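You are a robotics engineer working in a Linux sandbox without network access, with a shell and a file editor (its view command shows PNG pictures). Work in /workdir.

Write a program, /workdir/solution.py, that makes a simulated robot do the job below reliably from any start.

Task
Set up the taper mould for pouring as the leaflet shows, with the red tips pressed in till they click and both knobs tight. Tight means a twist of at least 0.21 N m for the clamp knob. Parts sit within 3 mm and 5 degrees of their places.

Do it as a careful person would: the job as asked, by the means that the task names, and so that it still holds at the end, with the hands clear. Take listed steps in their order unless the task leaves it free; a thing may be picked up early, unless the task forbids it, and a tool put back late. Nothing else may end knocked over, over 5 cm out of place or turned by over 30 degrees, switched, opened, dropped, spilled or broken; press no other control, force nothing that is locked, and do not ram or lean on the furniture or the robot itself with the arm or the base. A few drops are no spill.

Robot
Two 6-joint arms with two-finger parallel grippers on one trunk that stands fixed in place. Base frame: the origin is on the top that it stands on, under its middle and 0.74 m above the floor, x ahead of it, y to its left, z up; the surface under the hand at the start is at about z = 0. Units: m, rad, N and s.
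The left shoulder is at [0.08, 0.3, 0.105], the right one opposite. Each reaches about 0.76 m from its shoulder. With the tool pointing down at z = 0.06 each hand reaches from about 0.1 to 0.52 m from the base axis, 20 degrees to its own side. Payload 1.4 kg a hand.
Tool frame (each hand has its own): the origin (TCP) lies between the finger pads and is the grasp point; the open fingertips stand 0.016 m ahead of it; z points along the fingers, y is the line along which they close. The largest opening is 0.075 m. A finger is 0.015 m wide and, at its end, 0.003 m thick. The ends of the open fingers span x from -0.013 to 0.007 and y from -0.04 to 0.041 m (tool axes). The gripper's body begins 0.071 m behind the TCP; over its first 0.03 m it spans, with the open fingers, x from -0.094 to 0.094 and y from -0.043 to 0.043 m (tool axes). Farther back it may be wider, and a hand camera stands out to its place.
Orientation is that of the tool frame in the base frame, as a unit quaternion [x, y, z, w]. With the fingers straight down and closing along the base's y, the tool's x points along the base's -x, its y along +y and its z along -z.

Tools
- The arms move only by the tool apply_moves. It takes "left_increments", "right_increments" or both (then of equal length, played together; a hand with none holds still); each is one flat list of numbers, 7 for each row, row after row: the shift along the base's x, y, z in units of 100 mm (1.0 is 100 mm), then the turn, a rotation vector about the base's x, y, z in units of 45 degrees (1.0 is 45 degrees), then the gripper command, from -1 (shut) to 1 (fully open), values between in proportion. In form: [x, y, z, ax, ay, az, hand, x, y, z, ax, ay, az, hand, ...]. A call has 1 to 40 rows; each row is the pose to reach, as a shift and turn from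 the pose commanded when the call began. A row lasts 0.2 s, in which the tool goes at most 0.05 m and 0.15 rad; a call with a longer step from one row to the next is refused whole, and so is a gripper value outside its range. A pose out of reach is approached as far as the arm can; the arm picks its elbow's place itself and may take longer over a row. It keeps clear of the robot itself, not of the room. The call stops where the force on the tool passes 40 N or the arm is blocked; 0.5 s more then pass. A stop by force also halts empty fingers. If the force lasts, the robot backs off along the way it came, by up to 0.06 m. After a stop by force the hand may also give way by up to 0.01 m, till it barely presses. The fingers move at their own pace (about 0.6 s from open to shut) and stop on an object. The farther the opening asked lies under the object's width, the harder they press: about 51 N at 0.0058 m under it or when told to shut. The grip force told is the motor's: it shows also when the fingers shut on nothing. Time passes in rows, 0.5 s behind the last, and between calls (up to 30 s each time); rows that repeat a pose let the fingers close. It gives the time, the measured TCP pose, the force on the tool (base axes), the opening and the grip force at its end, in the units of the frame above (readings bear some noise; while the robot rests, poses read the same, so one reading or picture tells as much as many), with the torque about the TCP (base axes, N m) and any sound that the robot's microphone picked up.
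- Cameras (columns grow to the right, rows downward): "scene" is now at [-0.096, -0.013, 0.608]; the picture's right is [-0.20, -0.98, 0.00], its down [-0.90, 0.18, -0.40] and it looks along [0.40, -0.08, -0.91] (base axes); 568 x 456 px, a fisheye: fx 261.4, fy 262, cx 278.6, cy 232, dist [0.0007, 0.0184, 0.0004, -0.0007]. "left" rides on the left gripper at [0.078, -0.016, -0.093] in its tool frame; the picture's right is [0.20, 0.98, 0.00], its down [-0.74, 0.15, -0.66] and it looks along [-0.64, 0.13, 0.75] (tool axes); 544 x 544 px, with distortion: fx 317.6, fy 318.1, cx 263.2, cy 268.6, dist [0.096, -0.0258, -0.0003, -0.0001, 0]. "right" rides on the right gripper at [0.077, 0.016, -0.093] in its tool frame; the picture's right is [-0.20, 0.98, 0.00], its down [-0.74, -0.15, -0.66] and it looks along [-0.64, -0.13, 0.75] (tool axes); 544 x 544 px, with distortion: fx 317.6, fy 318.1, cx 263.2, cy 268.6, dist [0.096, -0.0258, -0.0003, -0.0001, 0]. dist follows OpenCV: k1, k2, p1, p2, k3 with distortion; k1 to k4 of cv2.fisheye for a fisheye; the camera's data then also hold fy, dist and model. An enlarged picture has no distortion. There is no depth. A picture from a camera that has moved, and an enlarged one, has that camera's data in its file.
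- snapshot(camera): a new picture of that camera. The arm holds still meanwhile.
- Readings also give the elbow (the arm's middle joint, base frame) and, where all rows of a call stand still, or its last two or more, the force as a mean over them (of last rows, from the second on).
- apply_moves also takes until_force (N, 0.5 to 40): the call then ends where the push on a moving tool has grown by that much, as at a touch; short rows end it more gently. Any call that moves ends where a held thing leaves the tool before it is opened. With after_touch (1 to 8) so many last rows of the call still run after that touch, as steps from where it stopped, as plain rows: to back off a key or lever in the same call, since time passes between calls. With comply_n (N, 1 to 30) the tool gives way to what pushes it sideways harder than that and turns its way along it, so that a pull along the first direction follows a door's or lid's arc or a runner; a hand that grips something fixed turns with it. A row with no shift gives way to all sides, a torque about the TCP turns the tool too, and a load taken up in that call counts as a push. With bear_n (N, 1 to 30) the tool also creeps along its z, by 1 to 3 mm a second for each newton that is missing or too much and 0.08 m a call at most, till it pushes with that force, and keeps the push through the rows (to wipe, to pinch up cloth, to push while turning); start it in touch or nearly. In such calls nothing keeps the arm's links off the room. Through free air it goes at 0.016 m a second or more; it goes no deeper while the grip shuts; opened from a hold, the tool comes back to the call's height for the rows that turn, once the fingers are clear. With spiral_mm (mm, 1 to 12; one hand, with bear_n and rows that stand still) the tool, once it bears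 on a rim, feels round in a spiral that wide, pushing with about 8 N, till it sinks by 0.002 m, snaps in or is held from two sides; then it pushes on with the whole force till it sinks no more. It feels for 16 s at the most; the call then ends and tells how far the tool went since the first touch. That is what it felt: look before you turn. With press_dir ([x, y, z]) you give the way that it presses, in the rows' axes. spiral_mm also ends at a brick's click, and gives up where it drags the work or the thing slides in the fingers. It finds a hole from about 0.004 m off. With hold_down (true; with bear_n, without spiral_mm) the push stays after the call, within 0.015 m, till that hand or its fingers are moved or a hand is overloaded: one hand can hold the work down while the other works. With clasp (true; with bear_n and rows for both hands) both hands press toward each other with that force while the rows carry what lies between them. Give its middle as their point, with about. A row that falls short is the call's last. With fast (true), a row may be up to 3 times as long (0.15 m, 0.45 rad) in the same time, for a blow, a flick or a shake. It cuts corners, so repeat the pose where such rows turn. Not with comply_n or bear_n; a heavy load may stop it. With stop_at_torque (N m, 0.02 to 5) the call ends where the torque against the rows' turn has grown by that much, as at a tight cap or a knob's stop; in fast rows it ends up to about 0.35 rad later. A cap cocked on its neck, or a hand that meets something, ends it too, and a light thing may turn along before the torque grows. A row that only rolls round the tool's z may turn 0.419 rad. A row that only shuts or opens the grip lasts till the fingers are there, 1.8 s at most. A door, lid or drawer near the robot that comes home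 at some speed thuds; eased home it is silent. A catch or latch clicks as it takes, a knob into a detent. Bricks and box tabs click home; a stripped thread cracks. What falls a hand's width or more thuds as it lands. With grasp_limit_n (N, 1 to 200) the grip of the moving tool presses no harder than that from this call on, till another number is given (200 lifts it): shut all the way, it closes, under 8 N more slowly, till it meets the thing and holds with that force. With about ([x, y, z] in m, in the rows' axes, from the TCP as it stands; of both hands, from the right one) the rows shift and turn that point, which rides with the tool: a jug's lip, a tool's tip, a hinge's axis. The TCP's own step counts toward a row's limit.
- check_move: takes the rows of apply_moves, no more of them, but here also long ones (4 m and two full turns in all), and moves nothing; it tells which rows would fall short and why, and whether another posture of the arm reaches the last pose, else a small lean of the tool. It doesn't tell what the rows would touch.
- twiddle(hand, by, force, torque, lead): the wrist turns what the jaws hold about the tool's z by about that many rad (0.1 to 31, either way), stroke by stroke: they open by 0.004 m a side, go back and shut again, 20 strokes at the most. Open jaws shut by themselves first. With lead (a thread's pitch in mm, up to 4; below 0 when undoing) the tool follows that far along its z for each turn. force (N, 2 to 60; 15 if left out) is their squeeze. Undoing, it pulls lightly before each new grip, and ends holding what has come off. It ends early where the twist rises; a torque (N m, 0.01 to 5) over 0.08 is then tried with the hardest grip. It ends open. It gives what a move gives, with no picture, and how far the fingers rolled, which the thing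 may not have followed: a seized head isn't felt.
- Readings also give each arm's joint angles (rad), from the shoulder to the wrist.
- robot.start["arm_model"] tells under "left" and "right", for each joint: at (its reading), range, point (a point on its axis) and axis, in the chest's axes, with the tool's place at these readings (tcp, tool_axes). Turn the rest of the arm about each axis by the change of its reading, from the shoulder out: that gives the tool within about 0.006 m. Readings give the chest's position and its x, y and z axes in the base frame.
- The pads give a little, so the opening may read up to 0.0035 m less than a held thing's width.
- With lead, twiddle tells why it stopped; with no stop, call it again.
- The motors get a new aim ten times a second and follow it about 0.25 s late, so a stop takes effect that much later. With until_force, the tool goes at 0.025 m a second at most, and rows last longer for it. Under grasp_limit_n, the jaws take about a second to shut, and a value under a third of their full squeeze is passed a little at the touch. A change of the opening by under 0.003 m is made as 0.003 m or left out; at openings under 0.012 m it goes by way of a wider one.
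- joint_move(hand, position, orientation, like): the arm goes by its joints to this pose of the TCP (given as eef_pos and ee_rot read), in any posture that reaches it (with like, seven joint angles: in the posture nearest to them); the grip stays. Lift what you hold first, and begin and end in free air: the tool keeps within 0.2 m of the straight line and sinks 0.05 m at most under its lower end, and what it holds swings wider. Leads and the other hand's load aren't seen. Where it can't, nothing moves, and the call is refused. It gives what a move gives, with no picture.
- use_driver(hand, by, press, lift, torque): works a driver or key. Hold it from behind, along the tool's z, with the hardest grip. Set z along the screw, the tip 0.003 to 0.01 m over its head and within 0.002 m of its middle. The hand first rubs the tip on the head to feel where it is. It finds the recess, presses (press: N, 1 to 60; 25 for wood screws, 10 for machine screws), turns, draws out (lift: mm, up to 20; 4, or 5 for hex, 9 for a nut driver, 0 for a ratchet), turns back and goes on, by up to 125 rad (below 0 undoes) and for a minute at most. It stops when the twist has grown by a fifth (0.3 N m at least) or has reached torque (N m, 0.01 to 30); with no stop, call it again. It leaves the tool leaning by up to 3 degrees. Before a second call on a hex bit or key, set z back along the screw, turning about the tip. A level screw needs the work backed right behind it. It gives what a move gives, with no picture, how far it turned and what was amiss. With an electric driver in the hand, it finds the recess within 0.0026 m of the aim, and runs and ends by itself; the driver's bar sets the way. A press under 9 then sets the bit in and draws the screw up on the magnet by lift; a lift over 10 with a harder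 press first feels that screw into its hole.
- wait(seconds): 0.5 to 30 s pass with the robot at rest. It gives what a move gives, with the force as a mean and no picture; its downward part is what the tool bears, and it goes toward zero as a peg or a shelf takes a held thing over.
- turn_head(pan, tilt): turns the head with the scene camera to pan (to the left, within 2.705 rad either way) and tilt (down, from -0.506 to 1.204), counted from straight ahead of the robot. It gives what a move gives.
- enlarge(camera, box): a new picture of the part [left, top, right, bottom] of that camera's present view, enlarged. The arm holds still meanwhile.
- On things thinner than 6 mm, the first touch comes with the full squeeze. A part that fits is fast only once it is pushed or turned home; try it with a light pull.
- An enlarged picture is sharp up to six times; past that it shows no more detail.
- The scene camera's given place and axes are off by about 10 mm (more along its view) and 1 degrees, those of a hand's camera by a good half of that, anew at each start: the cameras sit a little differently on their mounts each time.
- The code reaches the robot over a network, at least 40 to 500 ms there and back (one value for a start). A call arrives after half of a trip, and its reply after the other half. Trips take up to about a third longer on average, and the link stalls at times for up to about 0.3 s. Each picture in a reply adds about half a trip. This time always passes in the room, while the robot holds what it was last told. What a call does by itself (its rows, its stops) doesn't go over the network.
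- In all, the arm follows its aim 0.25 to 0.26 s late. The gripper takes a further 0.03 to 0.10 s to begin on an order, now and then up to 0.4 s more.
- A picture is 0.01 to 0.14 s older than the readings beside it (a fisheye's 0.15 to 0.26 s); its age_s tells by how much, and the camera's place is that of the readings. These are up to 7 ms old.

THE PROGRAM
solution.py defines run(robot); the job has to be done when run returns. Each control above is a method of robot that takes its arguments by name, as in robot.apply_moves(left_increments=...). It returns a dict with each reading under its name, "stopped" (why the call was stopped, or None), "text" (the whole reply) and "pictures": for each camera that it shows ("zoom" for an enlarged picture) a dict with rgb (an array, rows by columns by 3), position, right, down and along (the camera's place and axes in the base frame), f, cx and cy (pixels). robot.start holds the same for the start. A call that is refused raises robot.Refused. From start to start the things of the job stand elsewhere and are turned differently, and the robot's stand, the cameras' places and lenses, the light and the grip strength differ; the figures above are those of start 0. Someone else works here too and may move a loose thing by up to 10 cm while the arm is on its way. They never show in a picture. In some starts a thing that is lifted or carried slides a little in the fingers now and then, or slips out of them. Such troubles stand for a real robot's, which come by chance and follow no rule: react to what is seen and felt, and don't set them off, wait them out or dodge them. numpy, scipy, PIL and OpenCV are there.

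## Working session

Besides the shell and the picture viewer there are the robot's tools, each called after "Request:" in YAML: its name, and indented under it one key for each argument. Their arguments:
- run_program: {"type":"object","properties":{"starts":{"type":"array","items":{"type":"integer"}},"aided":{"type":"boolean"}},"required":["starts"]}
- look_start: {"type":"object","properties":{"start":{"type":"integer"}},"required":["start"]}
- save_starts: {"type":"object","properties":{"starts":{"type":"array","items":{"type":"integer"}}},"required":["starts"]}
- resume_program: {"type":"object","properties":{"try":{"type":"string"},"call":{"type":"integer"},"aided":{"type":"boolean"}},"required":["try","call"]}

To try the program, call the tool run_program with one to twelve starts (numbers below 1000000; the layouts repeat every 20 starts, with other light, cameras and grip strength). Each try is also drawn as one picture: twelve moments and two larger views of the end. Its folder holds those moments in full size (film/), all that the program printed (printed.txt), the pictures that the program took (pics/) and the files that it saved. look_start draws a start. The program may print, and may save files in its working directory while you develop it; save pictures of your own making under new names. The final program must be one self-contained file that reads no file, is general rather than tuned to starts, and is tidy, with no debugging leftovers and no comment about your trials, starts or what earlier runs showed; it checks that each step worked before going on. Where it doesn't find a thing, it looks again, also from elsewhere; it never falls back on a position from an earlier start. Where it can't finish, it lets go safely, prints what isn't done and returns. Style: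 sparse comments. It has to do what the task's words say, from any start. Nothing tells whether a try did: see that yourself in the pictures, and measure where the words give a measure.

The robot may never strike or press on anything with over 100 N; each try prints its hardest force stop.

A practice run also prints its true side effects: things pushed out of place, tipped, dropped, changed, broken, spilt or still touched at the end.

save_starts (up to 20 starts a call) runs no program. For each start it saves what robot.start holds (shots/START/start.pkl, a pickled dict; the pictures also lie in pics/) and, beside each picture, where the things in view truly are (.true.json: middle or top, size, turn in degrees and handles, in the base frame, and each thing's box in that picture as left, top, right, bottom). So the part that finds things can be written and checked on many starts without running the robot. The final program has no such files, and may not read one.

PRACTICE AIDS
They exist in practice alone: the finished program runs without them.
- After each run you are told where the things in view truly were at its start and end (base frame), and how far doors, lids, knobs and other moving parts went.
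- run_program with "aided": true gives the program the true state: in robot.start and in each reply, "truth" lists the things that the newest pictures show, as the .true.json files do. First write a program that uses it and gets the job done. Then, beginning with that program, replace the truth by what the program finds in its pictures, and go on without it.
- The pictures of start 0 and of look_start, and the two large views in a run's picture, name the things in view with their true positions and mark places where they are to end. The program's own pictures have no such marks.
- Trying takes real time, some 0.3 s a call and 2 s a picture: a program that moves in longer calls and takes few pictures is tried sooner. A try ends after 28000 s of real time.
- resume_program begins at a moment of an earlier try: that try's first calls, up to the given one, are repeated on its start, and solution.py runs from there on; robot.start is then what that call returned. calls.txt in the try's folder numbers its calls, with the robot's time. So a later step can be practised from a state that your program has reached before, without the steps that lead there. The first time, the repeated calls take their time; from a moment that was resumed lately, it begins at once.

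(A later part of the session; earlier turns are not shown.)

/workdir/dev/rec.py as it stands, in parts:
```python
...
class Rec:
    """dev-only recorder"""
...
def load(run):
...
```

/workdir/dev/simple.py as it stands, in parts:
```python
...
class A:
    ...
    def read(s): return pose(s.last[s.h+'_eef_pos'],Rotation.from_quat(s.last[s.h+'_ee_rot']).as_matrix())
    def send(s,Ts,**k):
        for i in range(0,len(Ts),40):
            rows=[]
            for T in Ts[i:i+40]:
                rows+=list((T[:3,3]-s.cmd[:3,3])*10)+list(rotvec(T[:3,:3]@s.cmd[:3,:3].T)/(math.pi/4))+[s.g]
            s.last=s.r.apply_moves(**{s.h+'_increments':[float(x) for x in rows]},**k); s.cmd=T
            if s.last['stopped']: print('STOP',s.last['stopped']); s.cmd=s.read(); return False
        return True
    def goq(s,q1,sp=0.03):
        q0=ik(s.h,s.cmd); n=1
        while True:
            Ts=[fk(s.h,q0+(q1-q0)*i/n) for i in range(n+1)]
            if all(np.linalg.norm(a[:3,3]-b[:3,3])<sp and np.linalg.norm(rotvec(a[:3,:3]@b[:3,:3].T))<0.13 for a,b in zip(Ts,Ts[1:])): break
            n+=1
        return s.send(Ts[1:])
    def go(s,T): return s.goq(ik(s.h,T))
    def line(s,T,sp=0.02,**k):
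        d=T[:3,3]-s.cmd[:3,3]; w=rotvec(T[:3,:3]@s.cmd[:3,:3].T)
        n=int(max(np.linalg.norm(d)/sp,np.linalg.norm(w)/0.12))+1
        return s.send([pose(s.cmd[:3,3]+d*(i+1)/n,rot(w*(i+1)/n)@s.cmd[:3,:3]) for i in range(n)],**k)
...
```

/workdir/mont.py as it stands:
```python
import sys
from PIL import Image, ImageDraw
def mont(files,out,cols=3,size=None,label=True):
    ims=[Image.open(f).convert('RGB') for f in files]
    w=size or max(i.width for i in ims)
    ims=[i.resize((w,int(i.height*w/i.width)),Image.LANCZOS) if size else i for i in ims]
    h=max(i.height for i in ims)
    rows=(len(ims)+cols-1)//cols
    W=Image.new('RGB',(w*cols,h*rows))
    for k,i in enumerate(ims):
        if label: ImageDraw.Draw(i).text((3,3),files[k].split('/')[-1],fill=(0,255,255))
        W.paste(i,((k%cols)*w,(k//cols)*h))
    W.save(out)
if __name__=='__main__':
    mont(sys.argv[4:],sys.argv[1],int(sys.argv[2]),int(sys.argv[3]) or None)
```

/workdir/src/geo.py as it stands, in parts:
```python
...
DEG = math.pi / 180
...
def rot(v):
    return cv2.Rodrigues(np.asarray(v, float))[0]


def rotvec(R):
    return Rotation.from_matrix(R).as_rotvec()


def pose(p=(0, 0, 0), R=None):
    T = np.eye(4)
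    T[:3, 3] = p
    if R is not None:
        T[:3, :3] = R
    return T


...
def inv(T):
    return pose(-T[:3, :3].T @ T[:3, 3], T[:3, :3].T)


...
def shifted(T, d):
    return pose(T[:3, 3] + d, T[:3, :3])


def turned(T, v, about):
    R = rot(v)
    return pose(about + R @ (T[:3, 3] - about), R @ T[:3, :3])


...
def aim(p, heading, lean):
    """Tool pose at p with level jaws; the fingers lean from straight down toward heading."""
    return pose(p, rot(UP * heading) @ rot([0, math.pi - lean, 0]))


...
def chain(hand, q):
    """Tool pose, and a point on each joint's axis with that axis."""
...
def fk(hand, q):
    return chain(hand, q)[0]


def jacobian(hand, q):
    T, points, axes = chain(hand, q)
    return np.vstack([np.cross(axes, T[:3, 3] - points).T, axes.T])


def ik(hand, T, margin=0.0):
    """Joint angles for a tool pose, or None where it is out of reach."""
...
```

View /workdir/pics/allA.png

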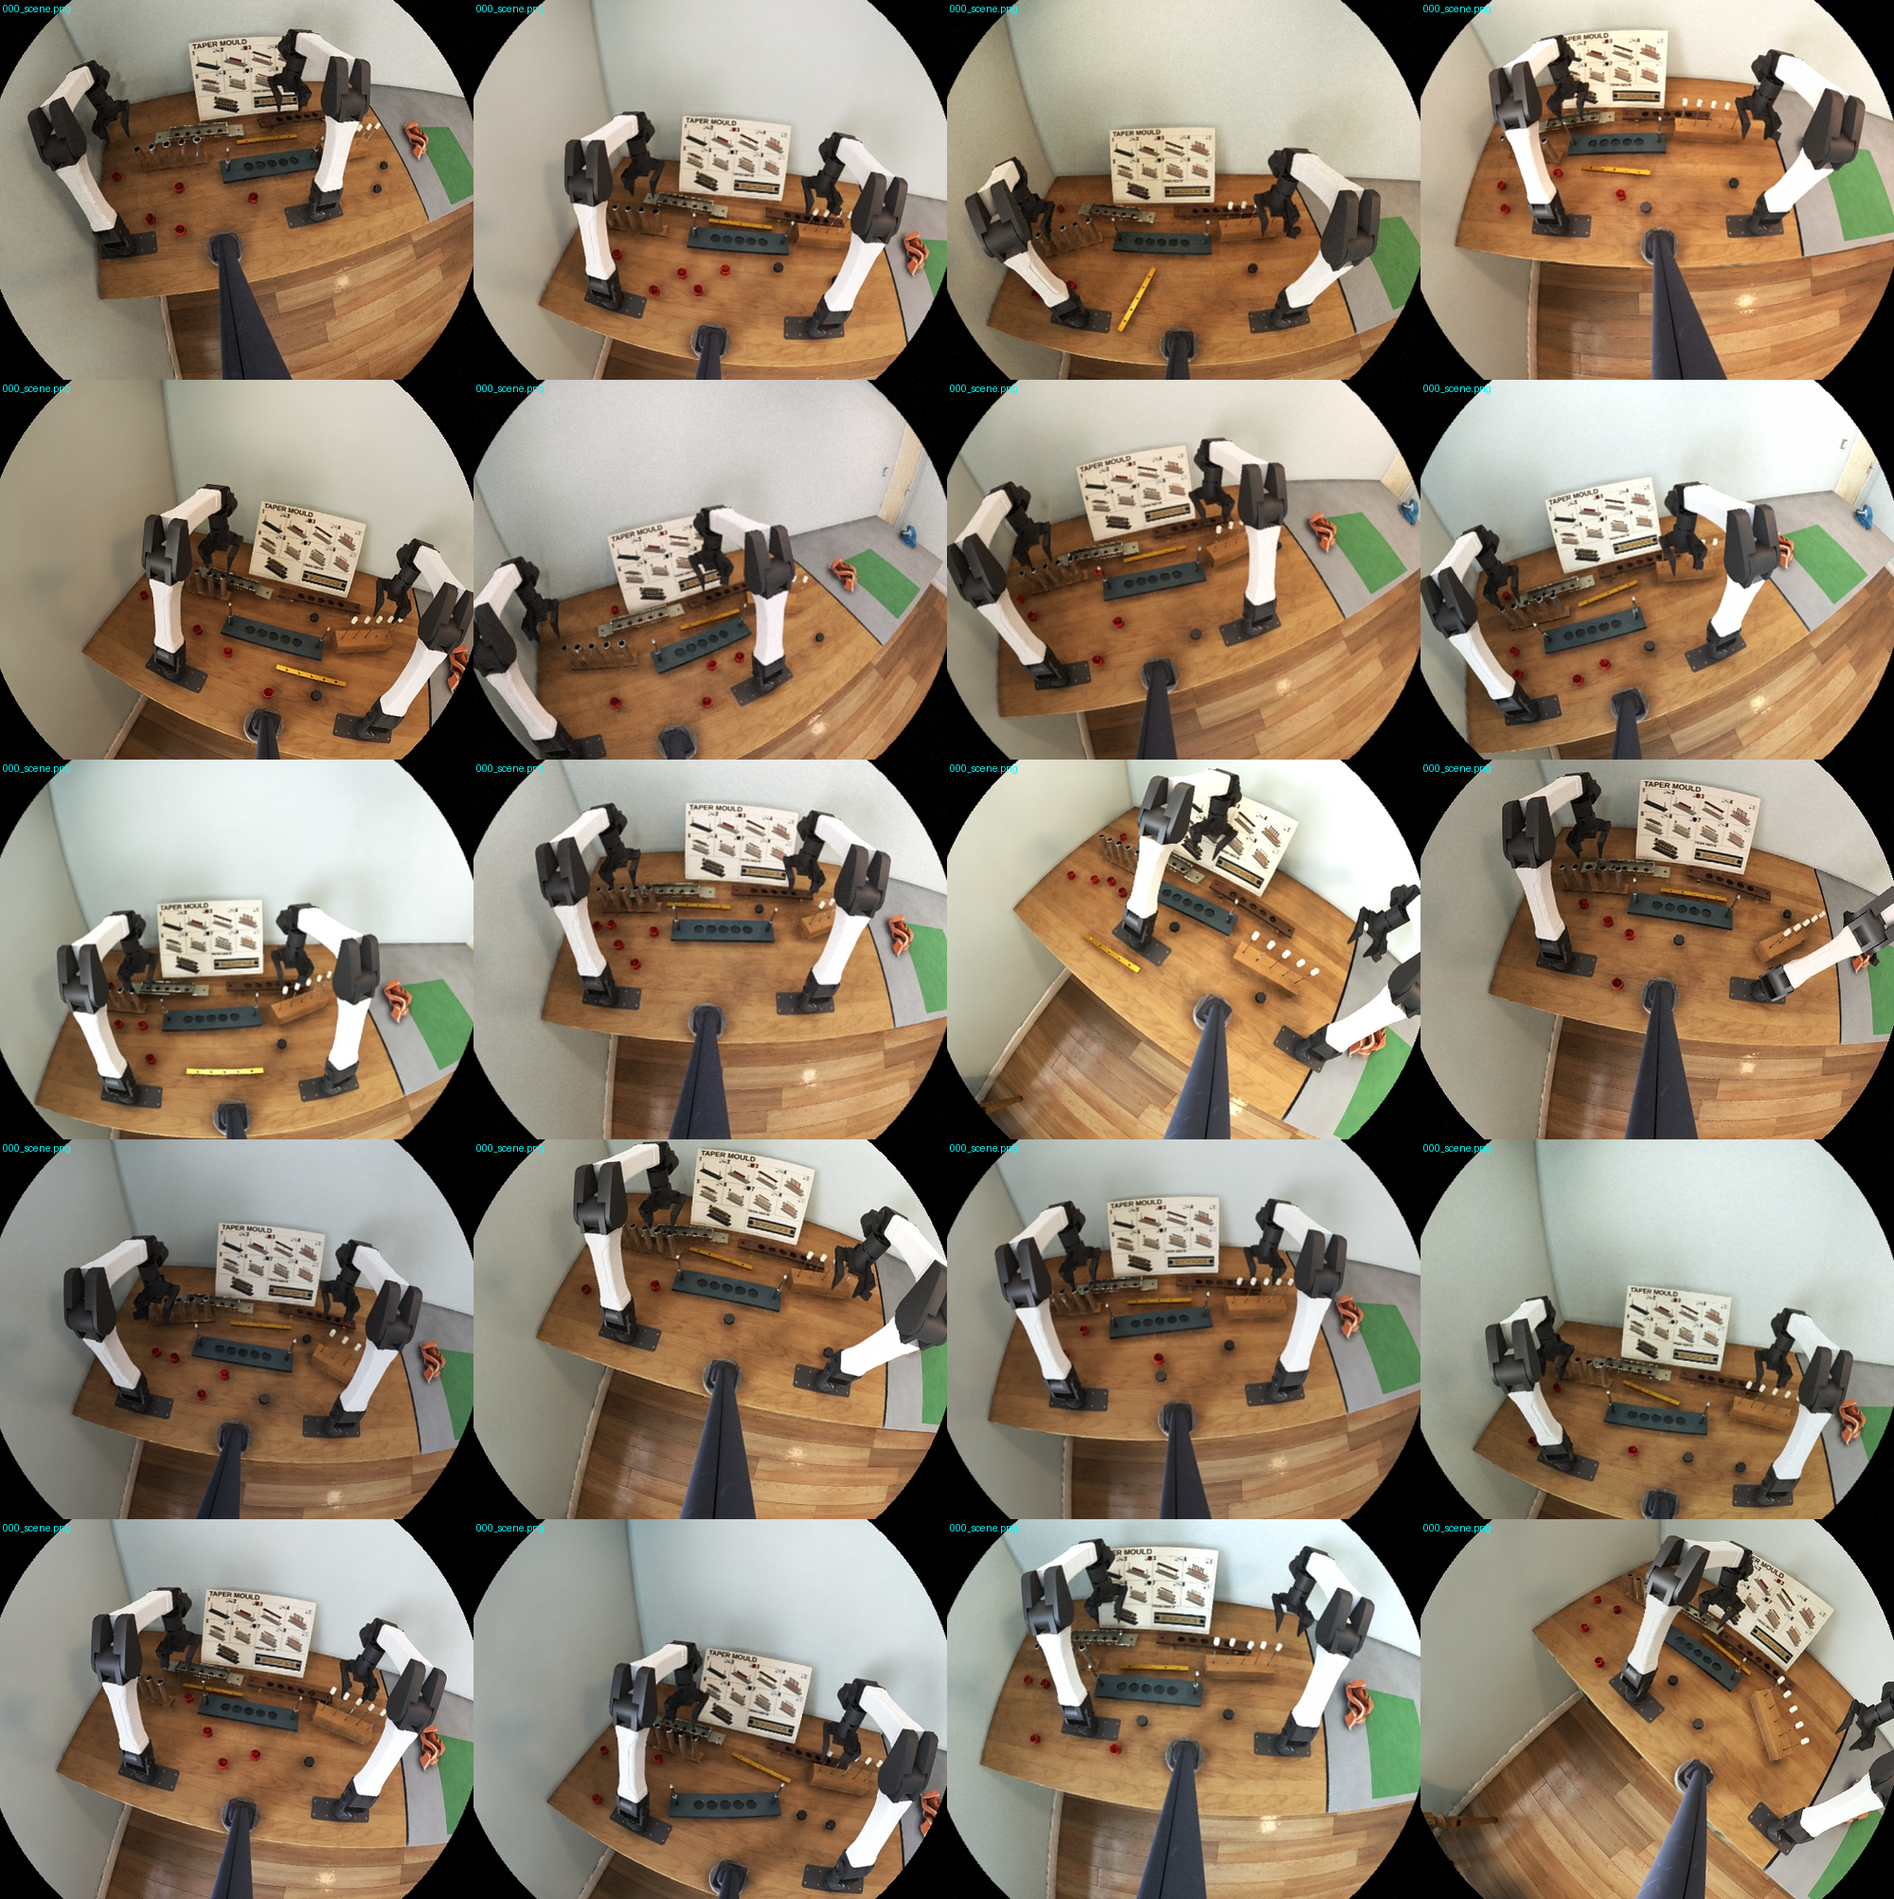

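```bash
cd /workdir/dev && cat > m_k.py <<'EOF'
from meas import *
X={'left':[], 'right':[]}
for run in ('005','006','007','009'):
    log=rec.load(run); r0=log[0]['r']
    cmd={h:pose(r0[h+'_eef_pos'],Rotation.from_quat(r0[h+'_ee_rot']).as_matrix()) for h in X}
    for e in log[1:]:
        if e['name']!='apply_moves': continue
        if e['r']['stopped']: print(run,'stopped'); break
        for h in X:
            rows=e['kw'].get(h+'_increments')
            if rows is None: continue
            a=np.array(rows[-7:]); cmd[h]=pose(cmd[h][:3,3]+a[:3]/10,rot(a[3:6]*math.pi/4)@cmd[h][:3,:3])
            r=e['r']; T=pose(r[h+'_eef_pos'],Rotation.from_quat(r[h+'_ee_rot']).as_matrix())
            q=np.array(r[h+'_joint angles'])[[0,1,3,4,5,6]]; qc=ik(h,cmd[h]); qt=ik(h,T)
            if qc is None or qt is None: continue
            tau=jacobian(h,q).T@np.r_[r[h+'_ft_force'],r[h+'_moment']]
            X[h].append(np.r_[qc-q,tau,qt-q,int(run)])
for h in X:
    A=np.array(X[h]); print(h,len(A),'tcp-vs-joint reading sd deg',A[:,12:18].std(0)/DEG,'mean',A[:,12:18].mean(0)/DEG)
    for run in (5,6,7):
        B=A[A[:,18]==run]
        if len(B)<10: continue
        print(run,len(B),[ (lambda p:f'{p[0]:.1f}|{p[1]:.2f}|{np.std(B[:,6+j]-np.polyval(p,B[:,j])):.2f}')(np.polyfit(B[:,j],B[:,6+j],1)) for j in range(6)],'lag sd',B[:,:6].std(0)/DEG,'mean',B[:,:6].mean(0)/DEG)
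EOF
python3 m_k.py
cat > /workdir/solution.py <<'EOF'
import sys; sys.path.insert(0,'/workdir/dev')
from simple import *
def run(robot):
    robot=Rec(robot)
    L,R=A(robot,'left'),A(robot,'right')
    park=np.array([0,-0.7,1.6,0.9,1.57,0])
    L.goq(park,0.045); R.goq(park,0.045)
    robot.turn_head(pan=0.0,tilt=1.1)
    robot.tag=('scene',); robot.snapshot(camera='scene')
    for v in (135,235):
        for u in (35,135,240,345):
            robot.tag=('tile',); robot.enlarge(camera='scene',box=[u,v,u+165,v+132])
EOF
```

```text
left 67 tcp-vs-joint reading sd deg [0.049 0.059 0.074 0.066 0.067 0.07 ] mean [ 0.001  0.008 -0.014  0.008  0.005 -0.   ]
5 26 ['-19.7|-0.02|0.15', '10.1|0.01|0.23', '-57.0|-0.24|0.31', '30.9|-0.06|0.31', '1.8|0.03|0.11', '-6.2|-0.00|0.05'] lag sd [0.223 0.502 0.566 0.439 0.541 0.474] mean [ 0.103  0.035 -0.213  0.08   0.155  0.244]
6 31 ['-12.4|-0.04|0.18', '25.1|0.13|0.26', '-69.8|-0.12|0.45', '31.9|0.13|0.53', '3.7|-0.00|0.10', '-5.4|-0.01|0.06'] lag sd [0.238 0.555 0.614 0.407 0.596 0.454] mean [-0.1   -0.028 -0.228 -0.065 -0.01  -0.006]
right 245 tcp-vs-joint reading sd deg [0.053 0.064 0.082 0.095 0.074 0.07 ] mean [-0.004 -0.003 -0.001  0.003 -0.003 -0.004]
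5 27 ['-24.7|-0.02|0.18', '28.9|0.09|0.23', '-75.8|0.04|0.44', '31.5|-0.03|0.53', '6.6|-0.02|0.09', '-7.4|-0.01|0.07'] lag sd [0.306 0.512 0.595 0.497 0.503 0.555] mean [-0.08   0.005 -0.055  0.141  0.007  0.004]
6 23 ['-10.0|0.02|0.19', '28.7|0.08|0.22', '-67.2|-0.02|0.37', '12.0|0.02|0.50', '3.4|0.00|0.14', '-6.4|0.00|0.07'] lag sd [0.295 0.456 0.592 0.47  0.387 0.471] mean [ 0.05  -0.016 -0.057 -0.022  0.065  0.054]
7 135 ['-23.5|-0.01|0.18', '13.0|0.05|0.31', '-58.5|0.04|0.46', '44.5|0.03|0.37', '6.3|0.02|0.09', '-2.2|-0.00|0.03'] lag sd [0.267 0.556 0.472 0.366 0.384 0.361] mean [ 0.055 -0.071  0.01  -0.019  0.045 -0.001]
```

Request:
run_program:
  starts: [0,19]
  aided: true

```text
start 0: the program ran to its end; ended at 8 s after 12 calls; force stops 0; side effects: none; picture: runs/010_start0/film.png
truly, at the start (base frame, m): mould base middle [0.249, -0.202, 0.068], turned -90.0 degrees; mould tube middle [0.33, 0.218, 0.06], turned -93.0 degrees; mould tube middle [0.327, 0.17, 0.06], turned -93.0 degrees; mould tube middle [0.325, 0.123, 0.06], turned -93.0 degrees; wick pin middle [0.261, -0.5, 0.085], turned -87.0 degrees; mould tube middle [0.323, 0.075, 0.06], turned -93.0 degrees; wick pin middle [0.263, -0.545, 0.085], turned -87.0 degrees; mould tube middle [0.32, 0.027, 0.06], turned -93.0 degrees; wick pin middle [0.265, -0.589, 0.085], turned -87.0 degrees; tube brace middle [0.441, -0.369, 0.017], turned -86.0 degrees; pouring trough middle [0.432, 0.024, 0.014], turned -96.0 degrees; wick bridge middle [0.357, -0.219, 0.006], turned -91.0 degrees; mould tip middle [0.309, 0.338, 0.012], turned 142.0 degrees; mould tip middle [0.219, 0.109, 0.012], turned -159.0 degrees; mould tip middle [0.081, 0.119, 0.012], turned -46.0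 degrees; mould tip middle [0.141, -0.113, 0.012], turned 107.0 degrees
truly, at the end (base frame, m): mould base middle [0.249, -0.202, 0.068], turned -90.0 degrees; mould tube middle [0.33, 0.218, 0.06], turned -93.0 degrees; wick pin middle [0.256, -0.41, 0.085], turned -87.0 degrees; mould tube middle [0.327, 0.17, 0.06], turned -93.0 degrees; wick pin middle [0.259, -0.455, 0.085], turned -87.0 degrees; mould tube middle [0.325, 0.123, 0.06], turned -93.0 degrees; wick pin middle [0.261, -0.5, 0.085], turned -87.0 degrees; mould tube middle [0.323, 0.075, 0.06], turned -93.0 degrees; wick pin middle [0.263, -0.545, 0.085], turned -87.0 degrees; mould tube middle [0.32, 0.027, 0.06], turned -93.0 degrees; wick pin middle [0.265, -0.589, 0.085], turned -87.0 degrees; tube brace middle [0.441, -0.369, 0.017], turned -86.0 degrees; pouring trough middle [0.432, 0.024, 0.014], turned -96.0 degrees; wick bridge middle [0.357, -0.219, 0.006], turned -91.0 degrees; mould tip middle [0.309, 0.338, 0.012], turned 142.0 degrees; mould tip middle [0.219, 0.109, 0.012], turned -159.0 degrees

start 19: the program ran to its end; ended at 14 s after 12 calls; force stops 0; side effects: none; picture: runs/010_start19/film.png
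truly, at the start (base frame, m): mould base middle [0.323, 0.267, 0.068], turned -87.0 degrees; mould tube middle [0.378, 0.685, 0.06], turned -88.0 degrees; wick pin middle [0.341, 0.001, 0.085], turned -123.0 degrees; mould tube middle [0.379, 0.637, 0.06], turned -88.0 degrees; wick pin middle [0.317, -0.036, 0.085], turned -123.0 degrees; mould tube middle [0.381, 0.589, 0.06], turned -88.0 degrees; wick pin middle [0.292, -0.074, 0.085], turned -123.0 degrees; wick pin middle [0.268, -0.112, 0.085], turned -123.0 degrees; mould tube middle [0.384, 0.493, 0.06], turned -88.0 degrees; wick pin middle [0.243, -0.15, 0.085], turned -123.0 degrees; tube brace middle [0.475, 0.097, 0.017], turned -86.0 degrees; pouring trough middle [0.472, 0.445, 0.014], turned -87.0 degrees; wick bridge middle [0.407, 0.203, 0.006], turned -92.0 degrees; mould tip middle [0.247, 0.764, 0.012], turned -172.0 degrees; mould tip middle [0.109, 0.656, 0.012], turned 1.0 degrees; mould tip middle [0.264, 0.642, 0.012], turned -135.0 degrees
truly, at the end (base frame, m): mould base middle [0.323, 0.267, 0.068], turned -87.0 degrees; mould tube middle [0.378, 0.685, 0.06], turned -88.0 degrees; wick pin middle [0.341, 0.001, 0.085], turned -123.0 degrees; mould tube middle [0.379, 0.637, 0.06], turned -88.0 degrees; wick pin middle [0.317, -0.036, 0.085], turned -123.0 degrees; mould tube middle [0.381, 0.589, 0.06], turned -88.0 degrees; wick pin middle [0.292, -0.074, 0.085], turned -123.0 degrees; mould tube middle [0.382, 0.541, 0.06], turned -88.0 degrees; wick pin middle [0.268, -0.112, 0.085], turned -123.0 degrees; mould tube middle [0.384, 0.493, 0.06], turned -88.0 degrees; wick pin middle [0.243, -0.15, 0.085], turned -123.0 degrees; tube brace middle [0.475, 0.097, 0.017],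 turned -86.0 degrees; pouring trough middle [0.472, 0.445, 0.014], turned -87.0 degrees; wick bridge middle [0.407, 0.203, 0.006], turned -92.0 degrees; mould tip middle [0.247, 0.764, 0.012], turned -172.0 degrees; mould tip middle [0.109, 0.656, 0.012], turned 1.0 degrees
```

```bash
cd /workdir/runs/010_start19/pics && ls && cat 006_zoom.json 005_scene.json 2>/dev/null; python3 /workdir/mont.py /workdir/pics/m1.png 3 568 $(ls *_scene.png | tail -1) *_zoom.png; for f in *zoom.json; do cat $f; echo; done | cut -c1-260 | head -3
```

```text
000_left.json
000_left.png
000_right.json
000_right.png
000_scene.json
000_scene.png
005_scene.json
005_scene.png
006_zoom.json
006_zoom.png
007_zoom.json
007_zoom.png
008_zoom.json
008_zoom.png
009_zoom.json
009_zoom.png
010_zoom.json
010_zoom.png
011_zoom.json
011_zoom.png
012_zoom.json
012_zoom.png
013_zoom.json
013_zoom.png
{"position": [-0.0901, 0.0, 0.6116], "right": [0.0002, -1.0, 0.0], "down": [-0.8915, -0.0001, -0.4531], "along": [0.4531, 0.0001, -0.8915], "f": 520.9, "cx": 730.1, "cy": 379.5, "age_s": 0.228}{"position": [-0.0901, 0.0, 0.6116], "right": [0.0002, -1.0, 0.0], "down": [-0.8915, -0.0001, -0.4531], "along": [0.4531, 0.0001, -0.8915], "f": 261.4, "cx": 278.6, "cy": 232.0, "fy": 262.0, "dist": [0.0007, 0.0184, 0.0004, -0.0007], "model": "fisheye", "age_s": 0.242}{"position": [-0.0901, 0.0, 0.6116], "right": [0.0002, -1.0, 0.0], "down": [-0.8915, -0.0001, -0.4531], "along": [0.4531, 0.0001, -0.8915], "f": 520.9, "cx": 730.1, "cy": 379.5, "age_s": 0.228}
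{"position": [-0.0901, 0.0, 0.6116], "right": [0.0002, -1.0, 0.0], "down": [-0.8915, -0.0001, -0.4531], "along": [0.4531, 0.0001, -0.8915], "f": 778.5, "cx": 501.0, "cy": 394.5, "age_s": 0.248}
{"position": [-0.0901, 0.0, 0.6116], "right": [0.0002, -1.0, 0.0], "down": [-0.8915, -0.0001, -0.4531], "along": [0.4531, 0.0001, -0.8915], "f": 802.6, "cx": 125.0, "cy": 394.9, "age_s": 0.224}
```

View /workdir/pics/m1.png

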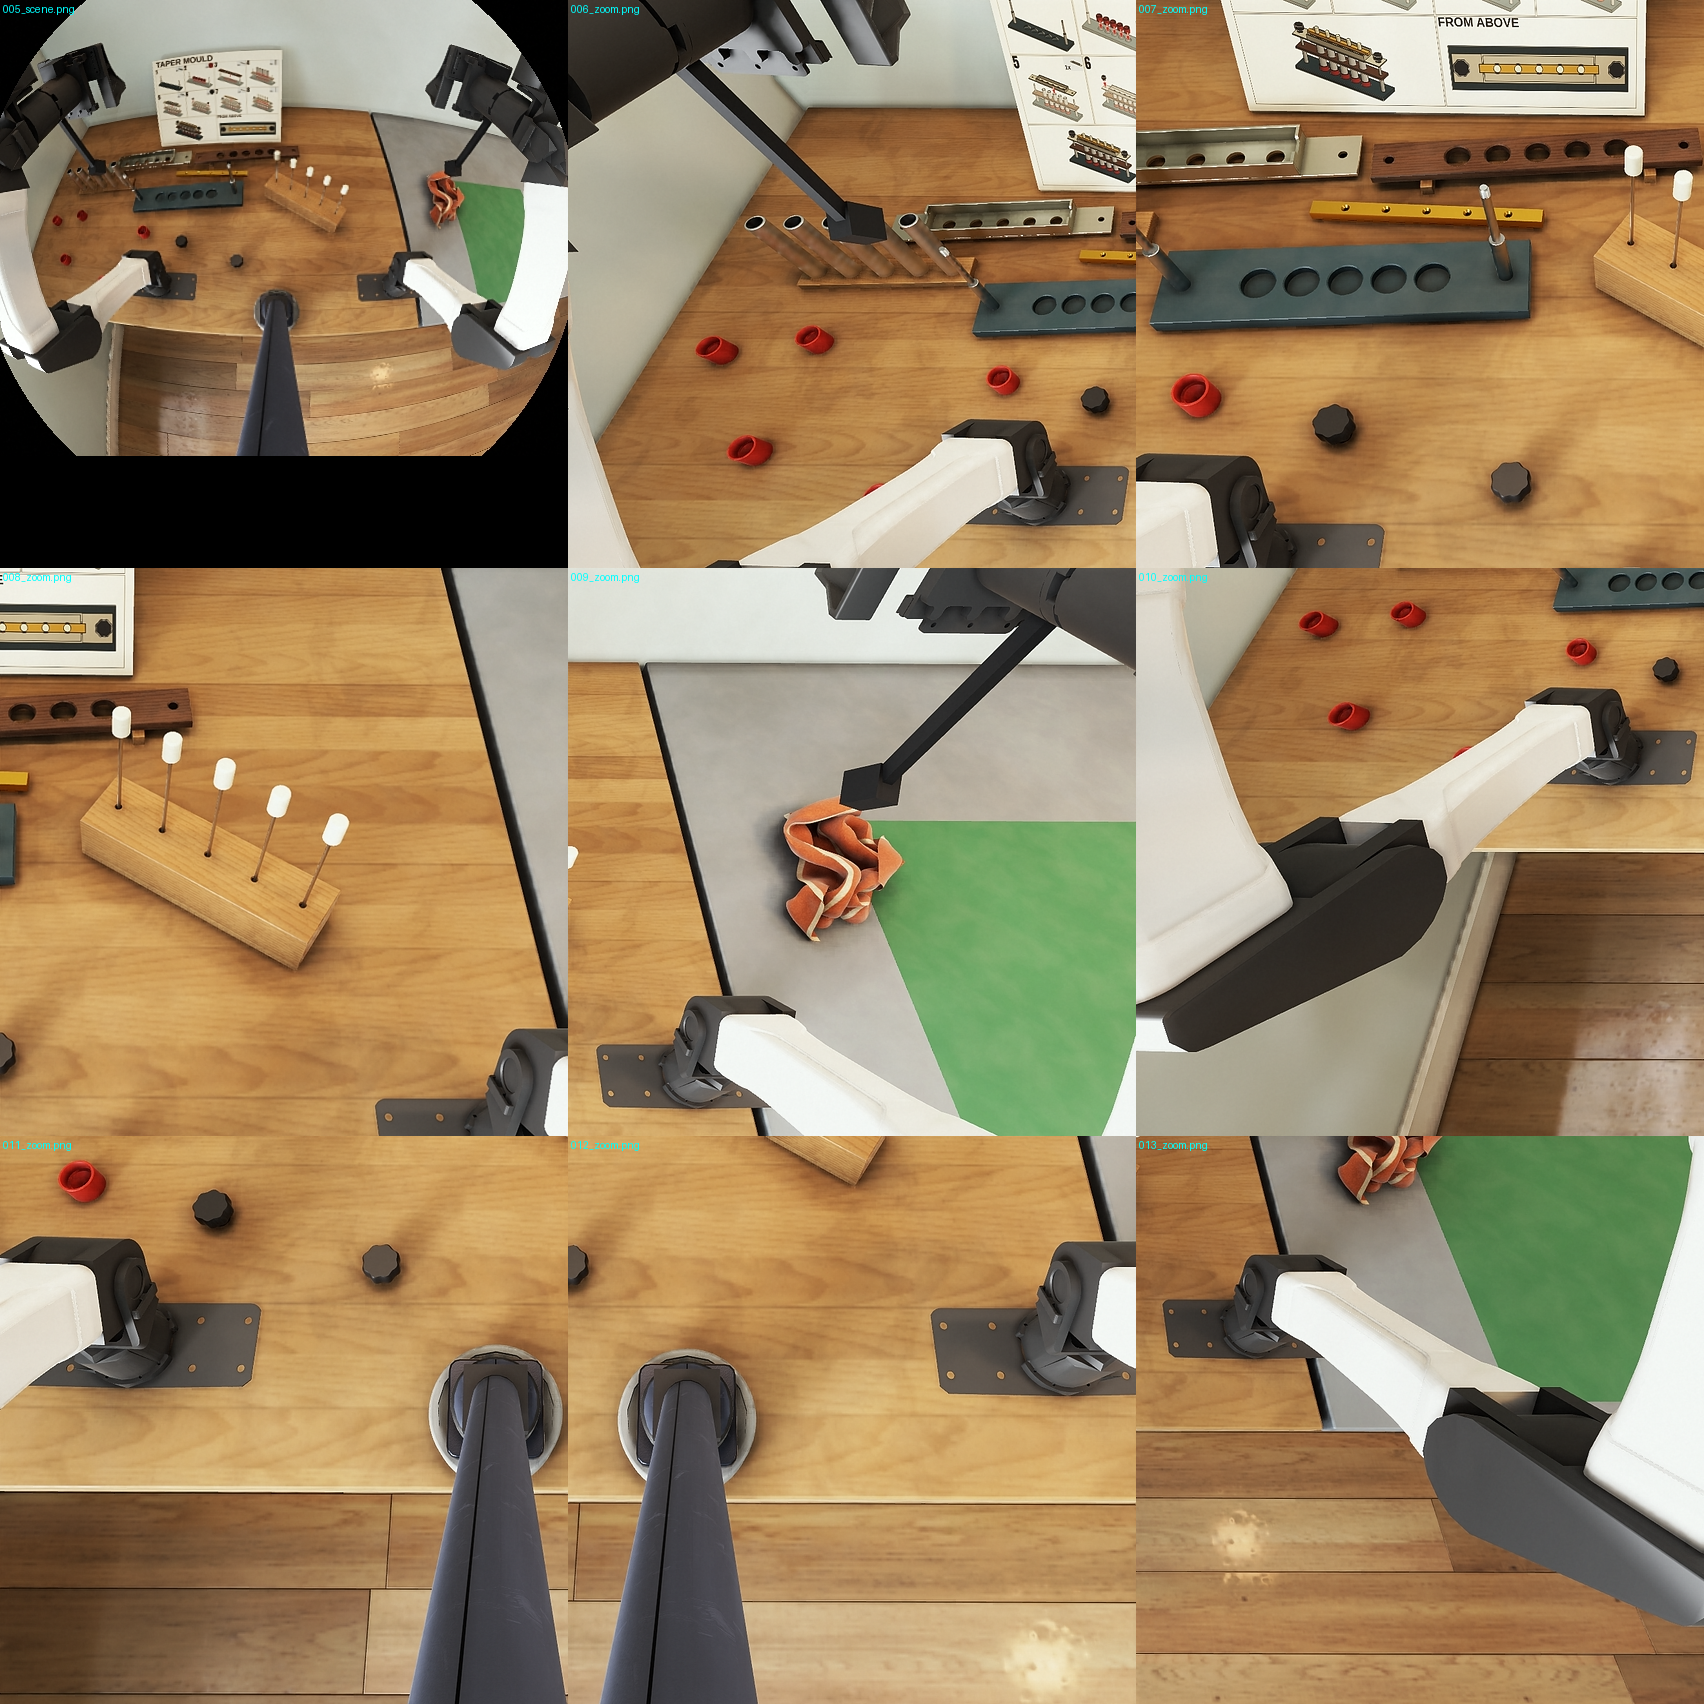

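```bash
cat > /workdir/solution.py <<'EOF'
import sys; sys.path.insert(0,'/workdir/dev')
from simple import *
def run(robot):
    robot=Rec(robot)
    L,R=A(robot,'left'),A(robot,'right')
    park=np.array([0,-0.7,1.6,0.3,1.57,0])
    L.goq(park,0.045); R.goq(park,0.045)
    R.g=-1
    rng=np.random.default_rng(0)
    for p,hd,ln in (((0.46,-0.17),0.3,0.0),((0.42,-0.2),1.5,0.5)):
        R.go(aim([*p,0.08],hd,ln)); R.line(aim([*p,0.025],hd,ln))
        for dz in (0.015,0.01,0.005,0,-0.005,-0.01):
            robot.tag=('press',); R.line(aim([*p,dz],hd,ln)); R.send([R.cmd]*3)
        T0=R.cmd
        for i in range(14):
            T=shifted(turned(T0,rng.normal(0,0.025,3),T0[:3,3]),rng.normal(0,0.003,3)+[0,0,0.005])
            R.line(T); R.send([R.cmd]*3)
        robot.tag=''
        R.line(aim([*p,0.08],hd,ln))
EOF
```

```text
(no output)
```

Request:
run_program:
  starts: [19]

```text
start 19: the program ran to its end; ended at 130 s after 88 calls; force stops 0; side effects: none; picture: runs/011_start19/film.png
truly, at the start (base frame, m): mould base middle [0.323, 0.267, 0.068], turned -87.0 degrees; mould tube middle [0.378, 0.685, 0.06], turned -88.0 degrees; wick pin middle [0.341, 0.001, 0.085], turned -123.0 degrees; mould tube middle [0.379, 0.637, 0.06], turned -88.0 degrees; wick pin middle [0.317, -0.036, 0.085], turned -123.0 degrees; mould tube middle [0.381, 0.589, 0.06], turned -88.0 degrees; wick pin middle [0.292, -0.074, 0.085], turned -123.0 degrees; wick pin middle [0.268, -0.112, 0.085], turned -123.0 degrees; mould tube middle [0.384, 0.493, 0.06], turned -88.0 degrees; wick pin middle [0.243, -0.15, 0.085], turned -123.0 degrees; tube brace middle [0.475, 0.097, 0.017], turned -86.0 degrees; pouring trough middle [0.472, 0.445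, 0.014], turned -87.0 degrees; wick bridge middle [0.407, 0.203, 0.006], turned -92.0 degrees; mould tip middle [0.247, 0.764, 0.012], turned -172.0 degrees; mould tip middle [0.109, 0.656, 0.012], turned 1.0 degrees; mould tip middle [0.264, 0.642, 0.012], turned -135.0 degrees
truly, at the end (base frame, m): mould base middle [0.323, 0.267, 0.068], turned -87.0 degrees; mould tube middle [0.378, 0.685, 0.06], turned -88.0 degrees; wick pin middle [0.341, 0.001, 0.085], turned -123.0 degrees; mould tube middle [0.379, 0.637, 0.06], turned -88.0 degrees; wick pin middle [0.317, -0.036, 0.085], turned -123.0 degrees; mould tube middle [0.381, 0.589, 0.06], turned -88.0 degrees; wick pin middle [0.292, -0.074, 0.085], turned -123.0 degrees; mould tube middle [0.382, 0.541, 0.06], turned -88.0 degrees; wick pin middle [0.268, -0.112, 0.085], turned -123.0 degrees; mould tube middle [0.384, 0.493, 0.06], turned -88.0 degrees; wick pin middle [0.243, -0.15, 0.085], turned -123.0 degrees; tube brace middle [0.475, 0.097, 0.017], turned -86.0 degrees; pouring trough middle [0.472, 0.445, 0.014], turned -87.0 degrees; wick bridge middle [0.407, 0.203, 0.006], turned -92.0 degrees; mould tip middle [0.247, 0.764, 0.012], turned -172.0 degrees; mould tip middle [0.109, 0.656, 0.012], turned 1.0 degrees
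```

```bash
cd /workdir/dev && cat > m_k2.py <<'EOF'
from meas import *
log=rec.load('011'); r0=log[0]['r']; h='right'
cmd=pose(r0[h+'_eef_pos'],Rotation.from_quat(r0[h+'_ee_rot']).as_matrix()); X=[]
for n,e in enumerate(log[1:]):
    rows=e['kw'].get(h+'_increments')
    if rows is None: continue
    a=np.array(rows[-7:]); cmd=pose(cmd[:3,3]+a[:3]/10,rot(a[3:6]*math.pi/4)@cmd[:3,:3])
    r=e['r']; T=pose(r[h+'_eef_pos'],Rotation.from_quat(r[h+'_ee_rot']).as_matrix())
    if e['tag'] and len(rows)==21:
        q=ik(h,T); qc=ik(h,cmd); J=jacobian(h,q); F=np.array(r[h+'_mean force']); M=np.array(r[h+'_moment'])
        X.append(np.r_[qc-q,J[:3].T@F,J[3:].T@M])
        if len(X)%20<9 and len(X)%20: print((cmd[:3,3]*1000).round(1),((T[:3,3]-cmd[:3,3])*1000).round(1),((qc-q)/DEG).round(2),F,M)
X=np.array(X)
for j in range(6):
    A=np.c_[X[:,j]]; t=X[:,6+j]+X[:,12+j]; k=np.linalg.lstsq(A,t,rcond=None)[0]
    A2=np.c_[X[:,6+j],X[:,12+j]]; k2=np.linalg.lstsq(A2,X[:,j],rcond=None)[0]
    print(j,k,np.std(t-A@k).round(3),np.std(t).round(3),'sep',1/k2,np.std(X[:,j]-A2@k2)/DEG,X[:,j].std()/DEG)
print(log[20]['r']['text'])
EOF
python3 m_k2.py
```

```text
[ 460. -170.   15.] [ 0.9 -0.9  2. ] [ 0.1   0.01  0.45 -0.37 -0.13  0.04] [0.94 0.46 0.56] [-0.05 -0.02  0.  ]
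[ 460. -170.   10.] [ 1.2 -0.3  6.4] [ 0.03  0.17  1.19 -1.16 -0.15 -0.02] [3.13 0.76 3.96] [-0.03  0.08  0.02]
[ 460. -170.    5.] [ 1.3 -0.4 11.2] [ 0.05  0.35  1.99 -2.13 -0.15 -0.01] [4.15 1.28 6.01] [ 0.01  0.   -0.03]
[ 460. -170.   -0.] [ 1.1 -0.5 15.9] [ 0.02  1.3   1.46 -2.   -0.24 -0.03] [3.33 0.67 7.06] [-0.03  0.1   0.02]
[ 460. -170.   -5.] [ 0.8 -0.4 20.5] [-0.01  1.74  1.78 -2.63 -0.26 -0.06] [2.86 0.73 9.06] [-0.04  0.13 -0.02]
[ 460. -170.  -10.] [ 0.7 -0.5 25.2] [ 0.03  2.45  1.66 -2.86 -0.21 -0.14] [ 3.13  0.66 10.88] [-0.07  0.12 -0.01]
[ 460.3 -171.6   -3.9] [ 0.7  1.  19.4] [-0.15  1.75  1.53 -2.27 -0.32 -0.76] [0.67 0.45 7.54] [-0.01  0.09 -0.04]
[ 456.2 -171.9   -4.9] [ 5.  -0.2 20.4] [-0.17  2.19  1.21 -1.19 -0.91  0.41] [-0.75 -0.43  7.37] [-0.06 -0.01  0.04]
[ 420. -200.   15.] [ 0.4 -0.1  6. ] [-0.1   1.06 -0.05 -0.19 -0.3  -0.16] [0.03 0.18 1.15] [0.   0.05 0.01]
[ 420. -200.   10.] [1.6 0.4 7.6] [-0.2   1.02  0.41 -0.47 -0.43 -0.36] [-0.07 -0.2   5.16] [-0.04  0.07  0.02]
[ 420. -200.    5.] [ 1.6  0.5 12.4] [-0.07  1.45  0.91 -1.42 -0.08 -0.17] [-0.08 -0.71  6.53] [-0.06  0.09  0.  ]
[ 420. -200.   -0.] [ 1.5  0.6 17.1] [-0.01  1.93  1.37 -2.26  0.08 -0.4 ] [-0.35 -1.36  9.47] [-0.05  0.1   0.01]
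[ 420. -200.   -5.] [ 1.3  1.1 21.7] [ 0.13  2.42  1.71 -3.07  0.58 -0.23] [-0.02 -1.86 13.07] [-0.06  0.1   0.05]
[ 420. -200.  -10.] [ 1.1  1.2 26.4] [ 0.33  3.11  1.81 -3.59  1.06 -0.31] [-0.54 -2.32 15.18] [-0.07  0.1   0.06]
[ 423.9 -202.3    0.1] [-2.2  3.5 16.5] [ 0.2   2.5   0.07 -1.32  1.68 -0.88] [-4.15 -1.36  7.96] [ 0.06 -0.04  0.01]
[ 417.8 -199.3   -1.9] [ 3.8  0.9 18.9] [ 0.13  2.15  1.39 -1.94  0.37  0.18] [-0.11 -1.62 10.01] [-0.07  0.02  0.01]
0 [-53.972] 0.212 0.255 sep [-121.592  -73.895] 0.17665205671714426 0.21961146895856928
1 [-75.709] 1.023 1.021 sep [-67.329  -5.715] 0.5708857949225864 0.8051427070838931
2 [-87.436] 0.496 0.895 sep [-106.921   39.271] 0.32432641593009126 0.703744363641937
3 [-4.598] 0.516 0.499 sep [-39.85   -2.679] 0.8550058687104158 0.8154531244755002
4 [-7.206] 0.081 0.127 sep [-12.001  -4.207] 0.4318548356101049 0.8712213716058628
5 [-7.901] 0.042 0.07 sep [-12.159  -8.113] 0.24601379532881168 0.4246446352881153
time: 36.1
left_eef_pos: [0.3048, 0.2993, 0.5509]
left_ee_rot: [-0.001, 0.568, -0.005, 0.823]
left_ft_force: [1.2, 1.1, 0.7]
left_mean force: [0.08, 0.39, 0.66]
left_moment: [-0.01, -0.01, -0.03]
left_finger_gap: 0.0752
left_grip_force: 0.0
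left_joint angles: [-0.003, -0.696, 0.0, 1.592, 0.314, 1.564, 0.01]
left_elbow: [-0.089, 0.2991, 0.3079]
right_eef_pos: [0.4612, -0.1721, 0.0155]
right_ee_rot: [-0.146, 0.989, 0.013, 0.011]
right_ft_force: [0.3, -0.4, 6.9]
right_mean force: [-0.75, -0.43, 7.37]
right_moment: [-0.06, -0.01, 0.04]
right_finger_gap: 0.0
right_grip_force: 40.8
right_joint angles: [0.3, 0.798, 0.0, 1.143, 1.176, 1.55, 0.005]
right_elbow: [0.26, -0.2379, 0.2891]
right joints allow a turn about the tool's z of: [2.094, -2.094]
chest position: [0.0, 0.0001, 0.1049]
chest axes: [[1.0, 0.0, 0.0001], [0.0, 1.0, 0.0], [-0.0001, 0.0, 1.0]]
head pan, tilt: [0.803, 1.175]
```

```bash
cd /workdir/dev && cat > m_k3.py <<'EOF'
from meas import *
def data(run):
    log=rec.load(run); r0=log[0]['r']; h='right'
    cmd=pose(r0[h+'_eef_pos'],Rotation.from_quat(r0[h+'_ee_rot']).as_matrix()); X=[]
    for n,e in enumerate(log[1:]):
        rows=e['kw'].get(h+'_increments')
        if rows is None: continue
        a=np.array(rows[-7:]); cmd=pose(cmd[:3,3]+a[:3]/10,rot(a[3:6]*math.pi/4)@cmd[:3,:3])
        r=e['r']; T=pose(r[h+'_eef_pos'],Rotation.from_quat(r[h+'_ee_rot']).as_matrix())
        q=ik(h,T); qc=ik(h,cmd)
        if q is None or qc is None or (run=='011' and not (e['tag'] and len(rows)==21)): continue
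        X.append((q,qc-q,np.array(r.get(h+'_mean force',r[h+'_ft_force'])),np.array(r[h+'_moment']),T[:3,3]-cmd[:3,3],rotvec(T[:3,:3]@cmd[:3,:3].T)))
    return X
for runs in (('011',),('005','006','007')):
  X=sum((data(r) for r in runs),[])
  F=np.concatenate([x[2] for x in X]); M=np.concatenate([x[3] for x in X])
  for name,f in (('inv6',lambda J:np.linalg.inv(J.T)[:3]),('pinv3',lambda J:np.linalg.pinv(J[:3].T)),('first3',lambda J:np.c_[np.linalg.inv(J[:3,:3].T),np.zeros((3,3))])):
    A=np.concatenate([-f(jacobian('right',x[0]))*x[1] for x in X]); A=np.c_[A,np.tile(np.eye(3),(len(X),1))]
    k=np.linalg.lstsq(A,F,rcond=None)[0]; print(runs,name,k.round(1),np.std(F-A@k).round(2),F.std().round(2))
  A=np.concatenate([-np.linalg.inv(jacobian('right',x[0]).T)[3:]*x[1] for x in X]); k=np.linalg.lstsq(A,M,rcond=None)[0]; print('M',k.round(1),np.std(M-A@k).round(3),M.std().round(3))
  A=np.array([np.r_[x[4]*1000,x[5]/DEG,1] for x in X]); print('cart',np.linalg.lstsq(A,np.c_[F.reshape(-1,3),M.reshape(-1,3)],rcond=None)[0].T.round(2))
EOF
python3 m_k3.py
```

```text
('011',) inv6 [ 13.1  27.8   3.1  36.  -15.8  10.8   0.7   0.3   3.3] 1.28 4.89
('011',) pinv3 [ 81.1  55.1 122.3  42.7  27.7  55.3   1.    0.    1. ] 1.07 4.89
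('011',) first3 [48.7 46.3 14.   0.  -0.   0.   2.7  0.4  3. ] 1.59 4.89
M [-11.1   0.6   1.2   1.    2.1   2. ] 0.036 0.055
cart [[ 0.93 -0.06  0.19 -1.42  4.42  2.9   1.26]
 [ 0.04  0.18 -0.01 -0.82  0.63  0.91  0.64]
 [ 0.72 -0.08  0.58  0.13  3.07 -0.58  0.22]
 [-0.01 -0.   -0.    0.04 -0.03  0.02 -0.01]
 [ 0.02  0.    0.01 -0.03  0.1   0.01  0.01]
 [ 0.   -0.01  0.    0.02  0.02  0.03  0.  ]]
('005', '006', '007') inv6 [15.2 18.6 22.  -4.9 14.9  4.5 -0.  -0.  -0.1] 0.94 1.44
('005', '006', '007') pinv3 [ 15.2  12.2 103.3   6.  -31.6 -10.3  -0.   -0.   -0.1] 0.97 1.44
('005', '006', '007') first3 [26.3 -6.1 47.3  0.  -0.   0.   0.  -0.  -0.1] 1.05 1.44
M [-1.7  0.4  0.4  0.6  1.9  3.2] 0.027 0.034
cart [[ 0.49  0.15  0.31 -1.31  1.78  0.38 -0.08]
 [ 0.1   0.52  0.09 -1.19  0.41 -1.14 -0.13]
 [ 0.45  0.34  0.47 -1.82  1.55 -0.49 -0.22]
 [ 0.   -0.   -0.    0.03 -0.01  0.02 -0.  ]
 [-0.   -0.    0.01 -0.02  0.05  0.01 -0.  ]
 [ 0.   -0.01  0.    0.02  0.01  0.07 -0.  ]]
```

```bash
cd /workdir/dev && cat >> m_k3.py <<'EOF'
from scipy.optimize import least_squares
X=data('011')
def Jtip(q):
    T,P,A=chain('right',q); return np.cross(A,at(T,[-0.002,0,0.016])-P).T
def res(k,raw=False):
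    K=np.r_[80,80,np.exp(k)]; R=[];Fs=[]
    for x in X:
        A=-Jtip(x[0]).T/K[:,None]; F=np.linalg.lstsq(A,x[1],rcond=None)[0]; R.append((x[1]-A@F)/DEG); Fs.append(F)
    return (np.array(R),np.array(Fs)) if raw else np.ravel(R)
s=least_squares(res,np.log([80,10,10,10])); print(np.exp(s.x)); R,Fs=res(s.x,True); print(R.std(0),R.mean(0))
for k in ([80,10,10,10],[80,40,10,10],[80,20,10,10]):
    R,Fs=res(np.log(k),True); print(k,R.std(0),np.sqrt((R**2).mean()))
    Fr=np.array([x[2] for x in X]); print(np.polyfit(Fs[:,2],Fr[:,2],1),(Fr-Fs).std(0),(Fr-Fs).mean(0))
EOF
python3 m_k3.py | tail -8
```

```text
[110.911   0.      0.112   0.943]
[0.283 0.307 0.709 0.    0.007 0.356] [-0.243  0.045  0.053  0.    -0.001 -0.007]
[80, 10, 10, 10] [0.311 0.424 0.7   0.102 0.115 0.362] 0.4026048897680933
[1.047 0.07 ] [2.364 0.894 0.926] [0.493 0.572 0.447]
[80, 40, 10, 10] [0.321 0.422 0.701 0.463 0.114 0.476] 0.5051970015639976
[0.891 0.006] [2.503 0.985 1.058] [ 2.987  1.466 -1.028]
[80, 20, 10, 10] [0.315 0.429 0.713 0.215 0.115 0.394] 0.42143849920031723
[0.969 0.094] [2.466 0.952 0.891] [ 1.531  0.949 -0.172]
```

```bash
cd /workdir
cat > /workdir/solution.py <<'EOF'
import sys; sys.path.insert(0,'/workdir/dev')
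from simple import *
import pickle
def run(robot):
    robot=Rec(robot)
    L,R=A(robot,'left'),A(robot,'right')
    park=np.array([0,-0.7,1.6,0.3,1.57,0])
    L.goq(park,0.045); R.goq(park,0.045)
    robot.turn_head(pan=0.0,tilt=1.1)
    robot.tag=('scene',); robot.snapshot(camera='scene')
    for v in (135,235):
        for u in (35,135,240,345):
            robot.tag=('tile',); robot.enlarge(camera='scene',box=[u,v,u+165,v+132])
    robot.tag=''
    rng=np.random.default_rng(0); out=[]; h='right'
    b=np.array([.35,.5,.55,.35,.5,.45])*DEG
    def rd(): return (ik(h,R.read())*2+R.q())/3
    n=0
    while n<7:
        T=aim([rng.uniform(0.3,0.45),rng.uniform(-0.45,-0.25),rng.uniform(0.08,0.2)],rng.uniform(-0.5,1.5),rng.uniform(0,0.6))
        q0=ik(h,T,0.08); q1=ik(h,shifted(T,[0,0,-0.008]),0.08)
        if q0 is None or q1 is None: continue
        n+=1; R.goq(q0)
        for var in range(7):
            amp=b*(2.6,2.6,2.6,2.0,2.0,2.0,2.6)[var]; m=(8,6,8,6,8,5,4)[var]
            R.send([fk(h,q0+amp*(-1)**k*(1-k/m)) for k in range(m+1)]); a=rd()
            d=q1-q0
            if var==0: rows=[q0+d*k/4 for k in range(1,5)]
            elif var in(1,2): rows=[q0+d*k/4+b*np.tanh(d/(0.1*DEG))*(1,0.8)[var-1] for k in range(1,5)]
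            else: rows=[q0+d*k/6+b*(1.2,1.5,1.8,2.1)[var-3]*(-1)**k for k in range(1,7)]+[q1]
            R.send([fk(h,q) for q in rows]); out.append((var,q0,q1,a,rd()))
    pickle.dump(out,open('ramp.pkl','wb'))
EOF
```

```text
(no output)
```

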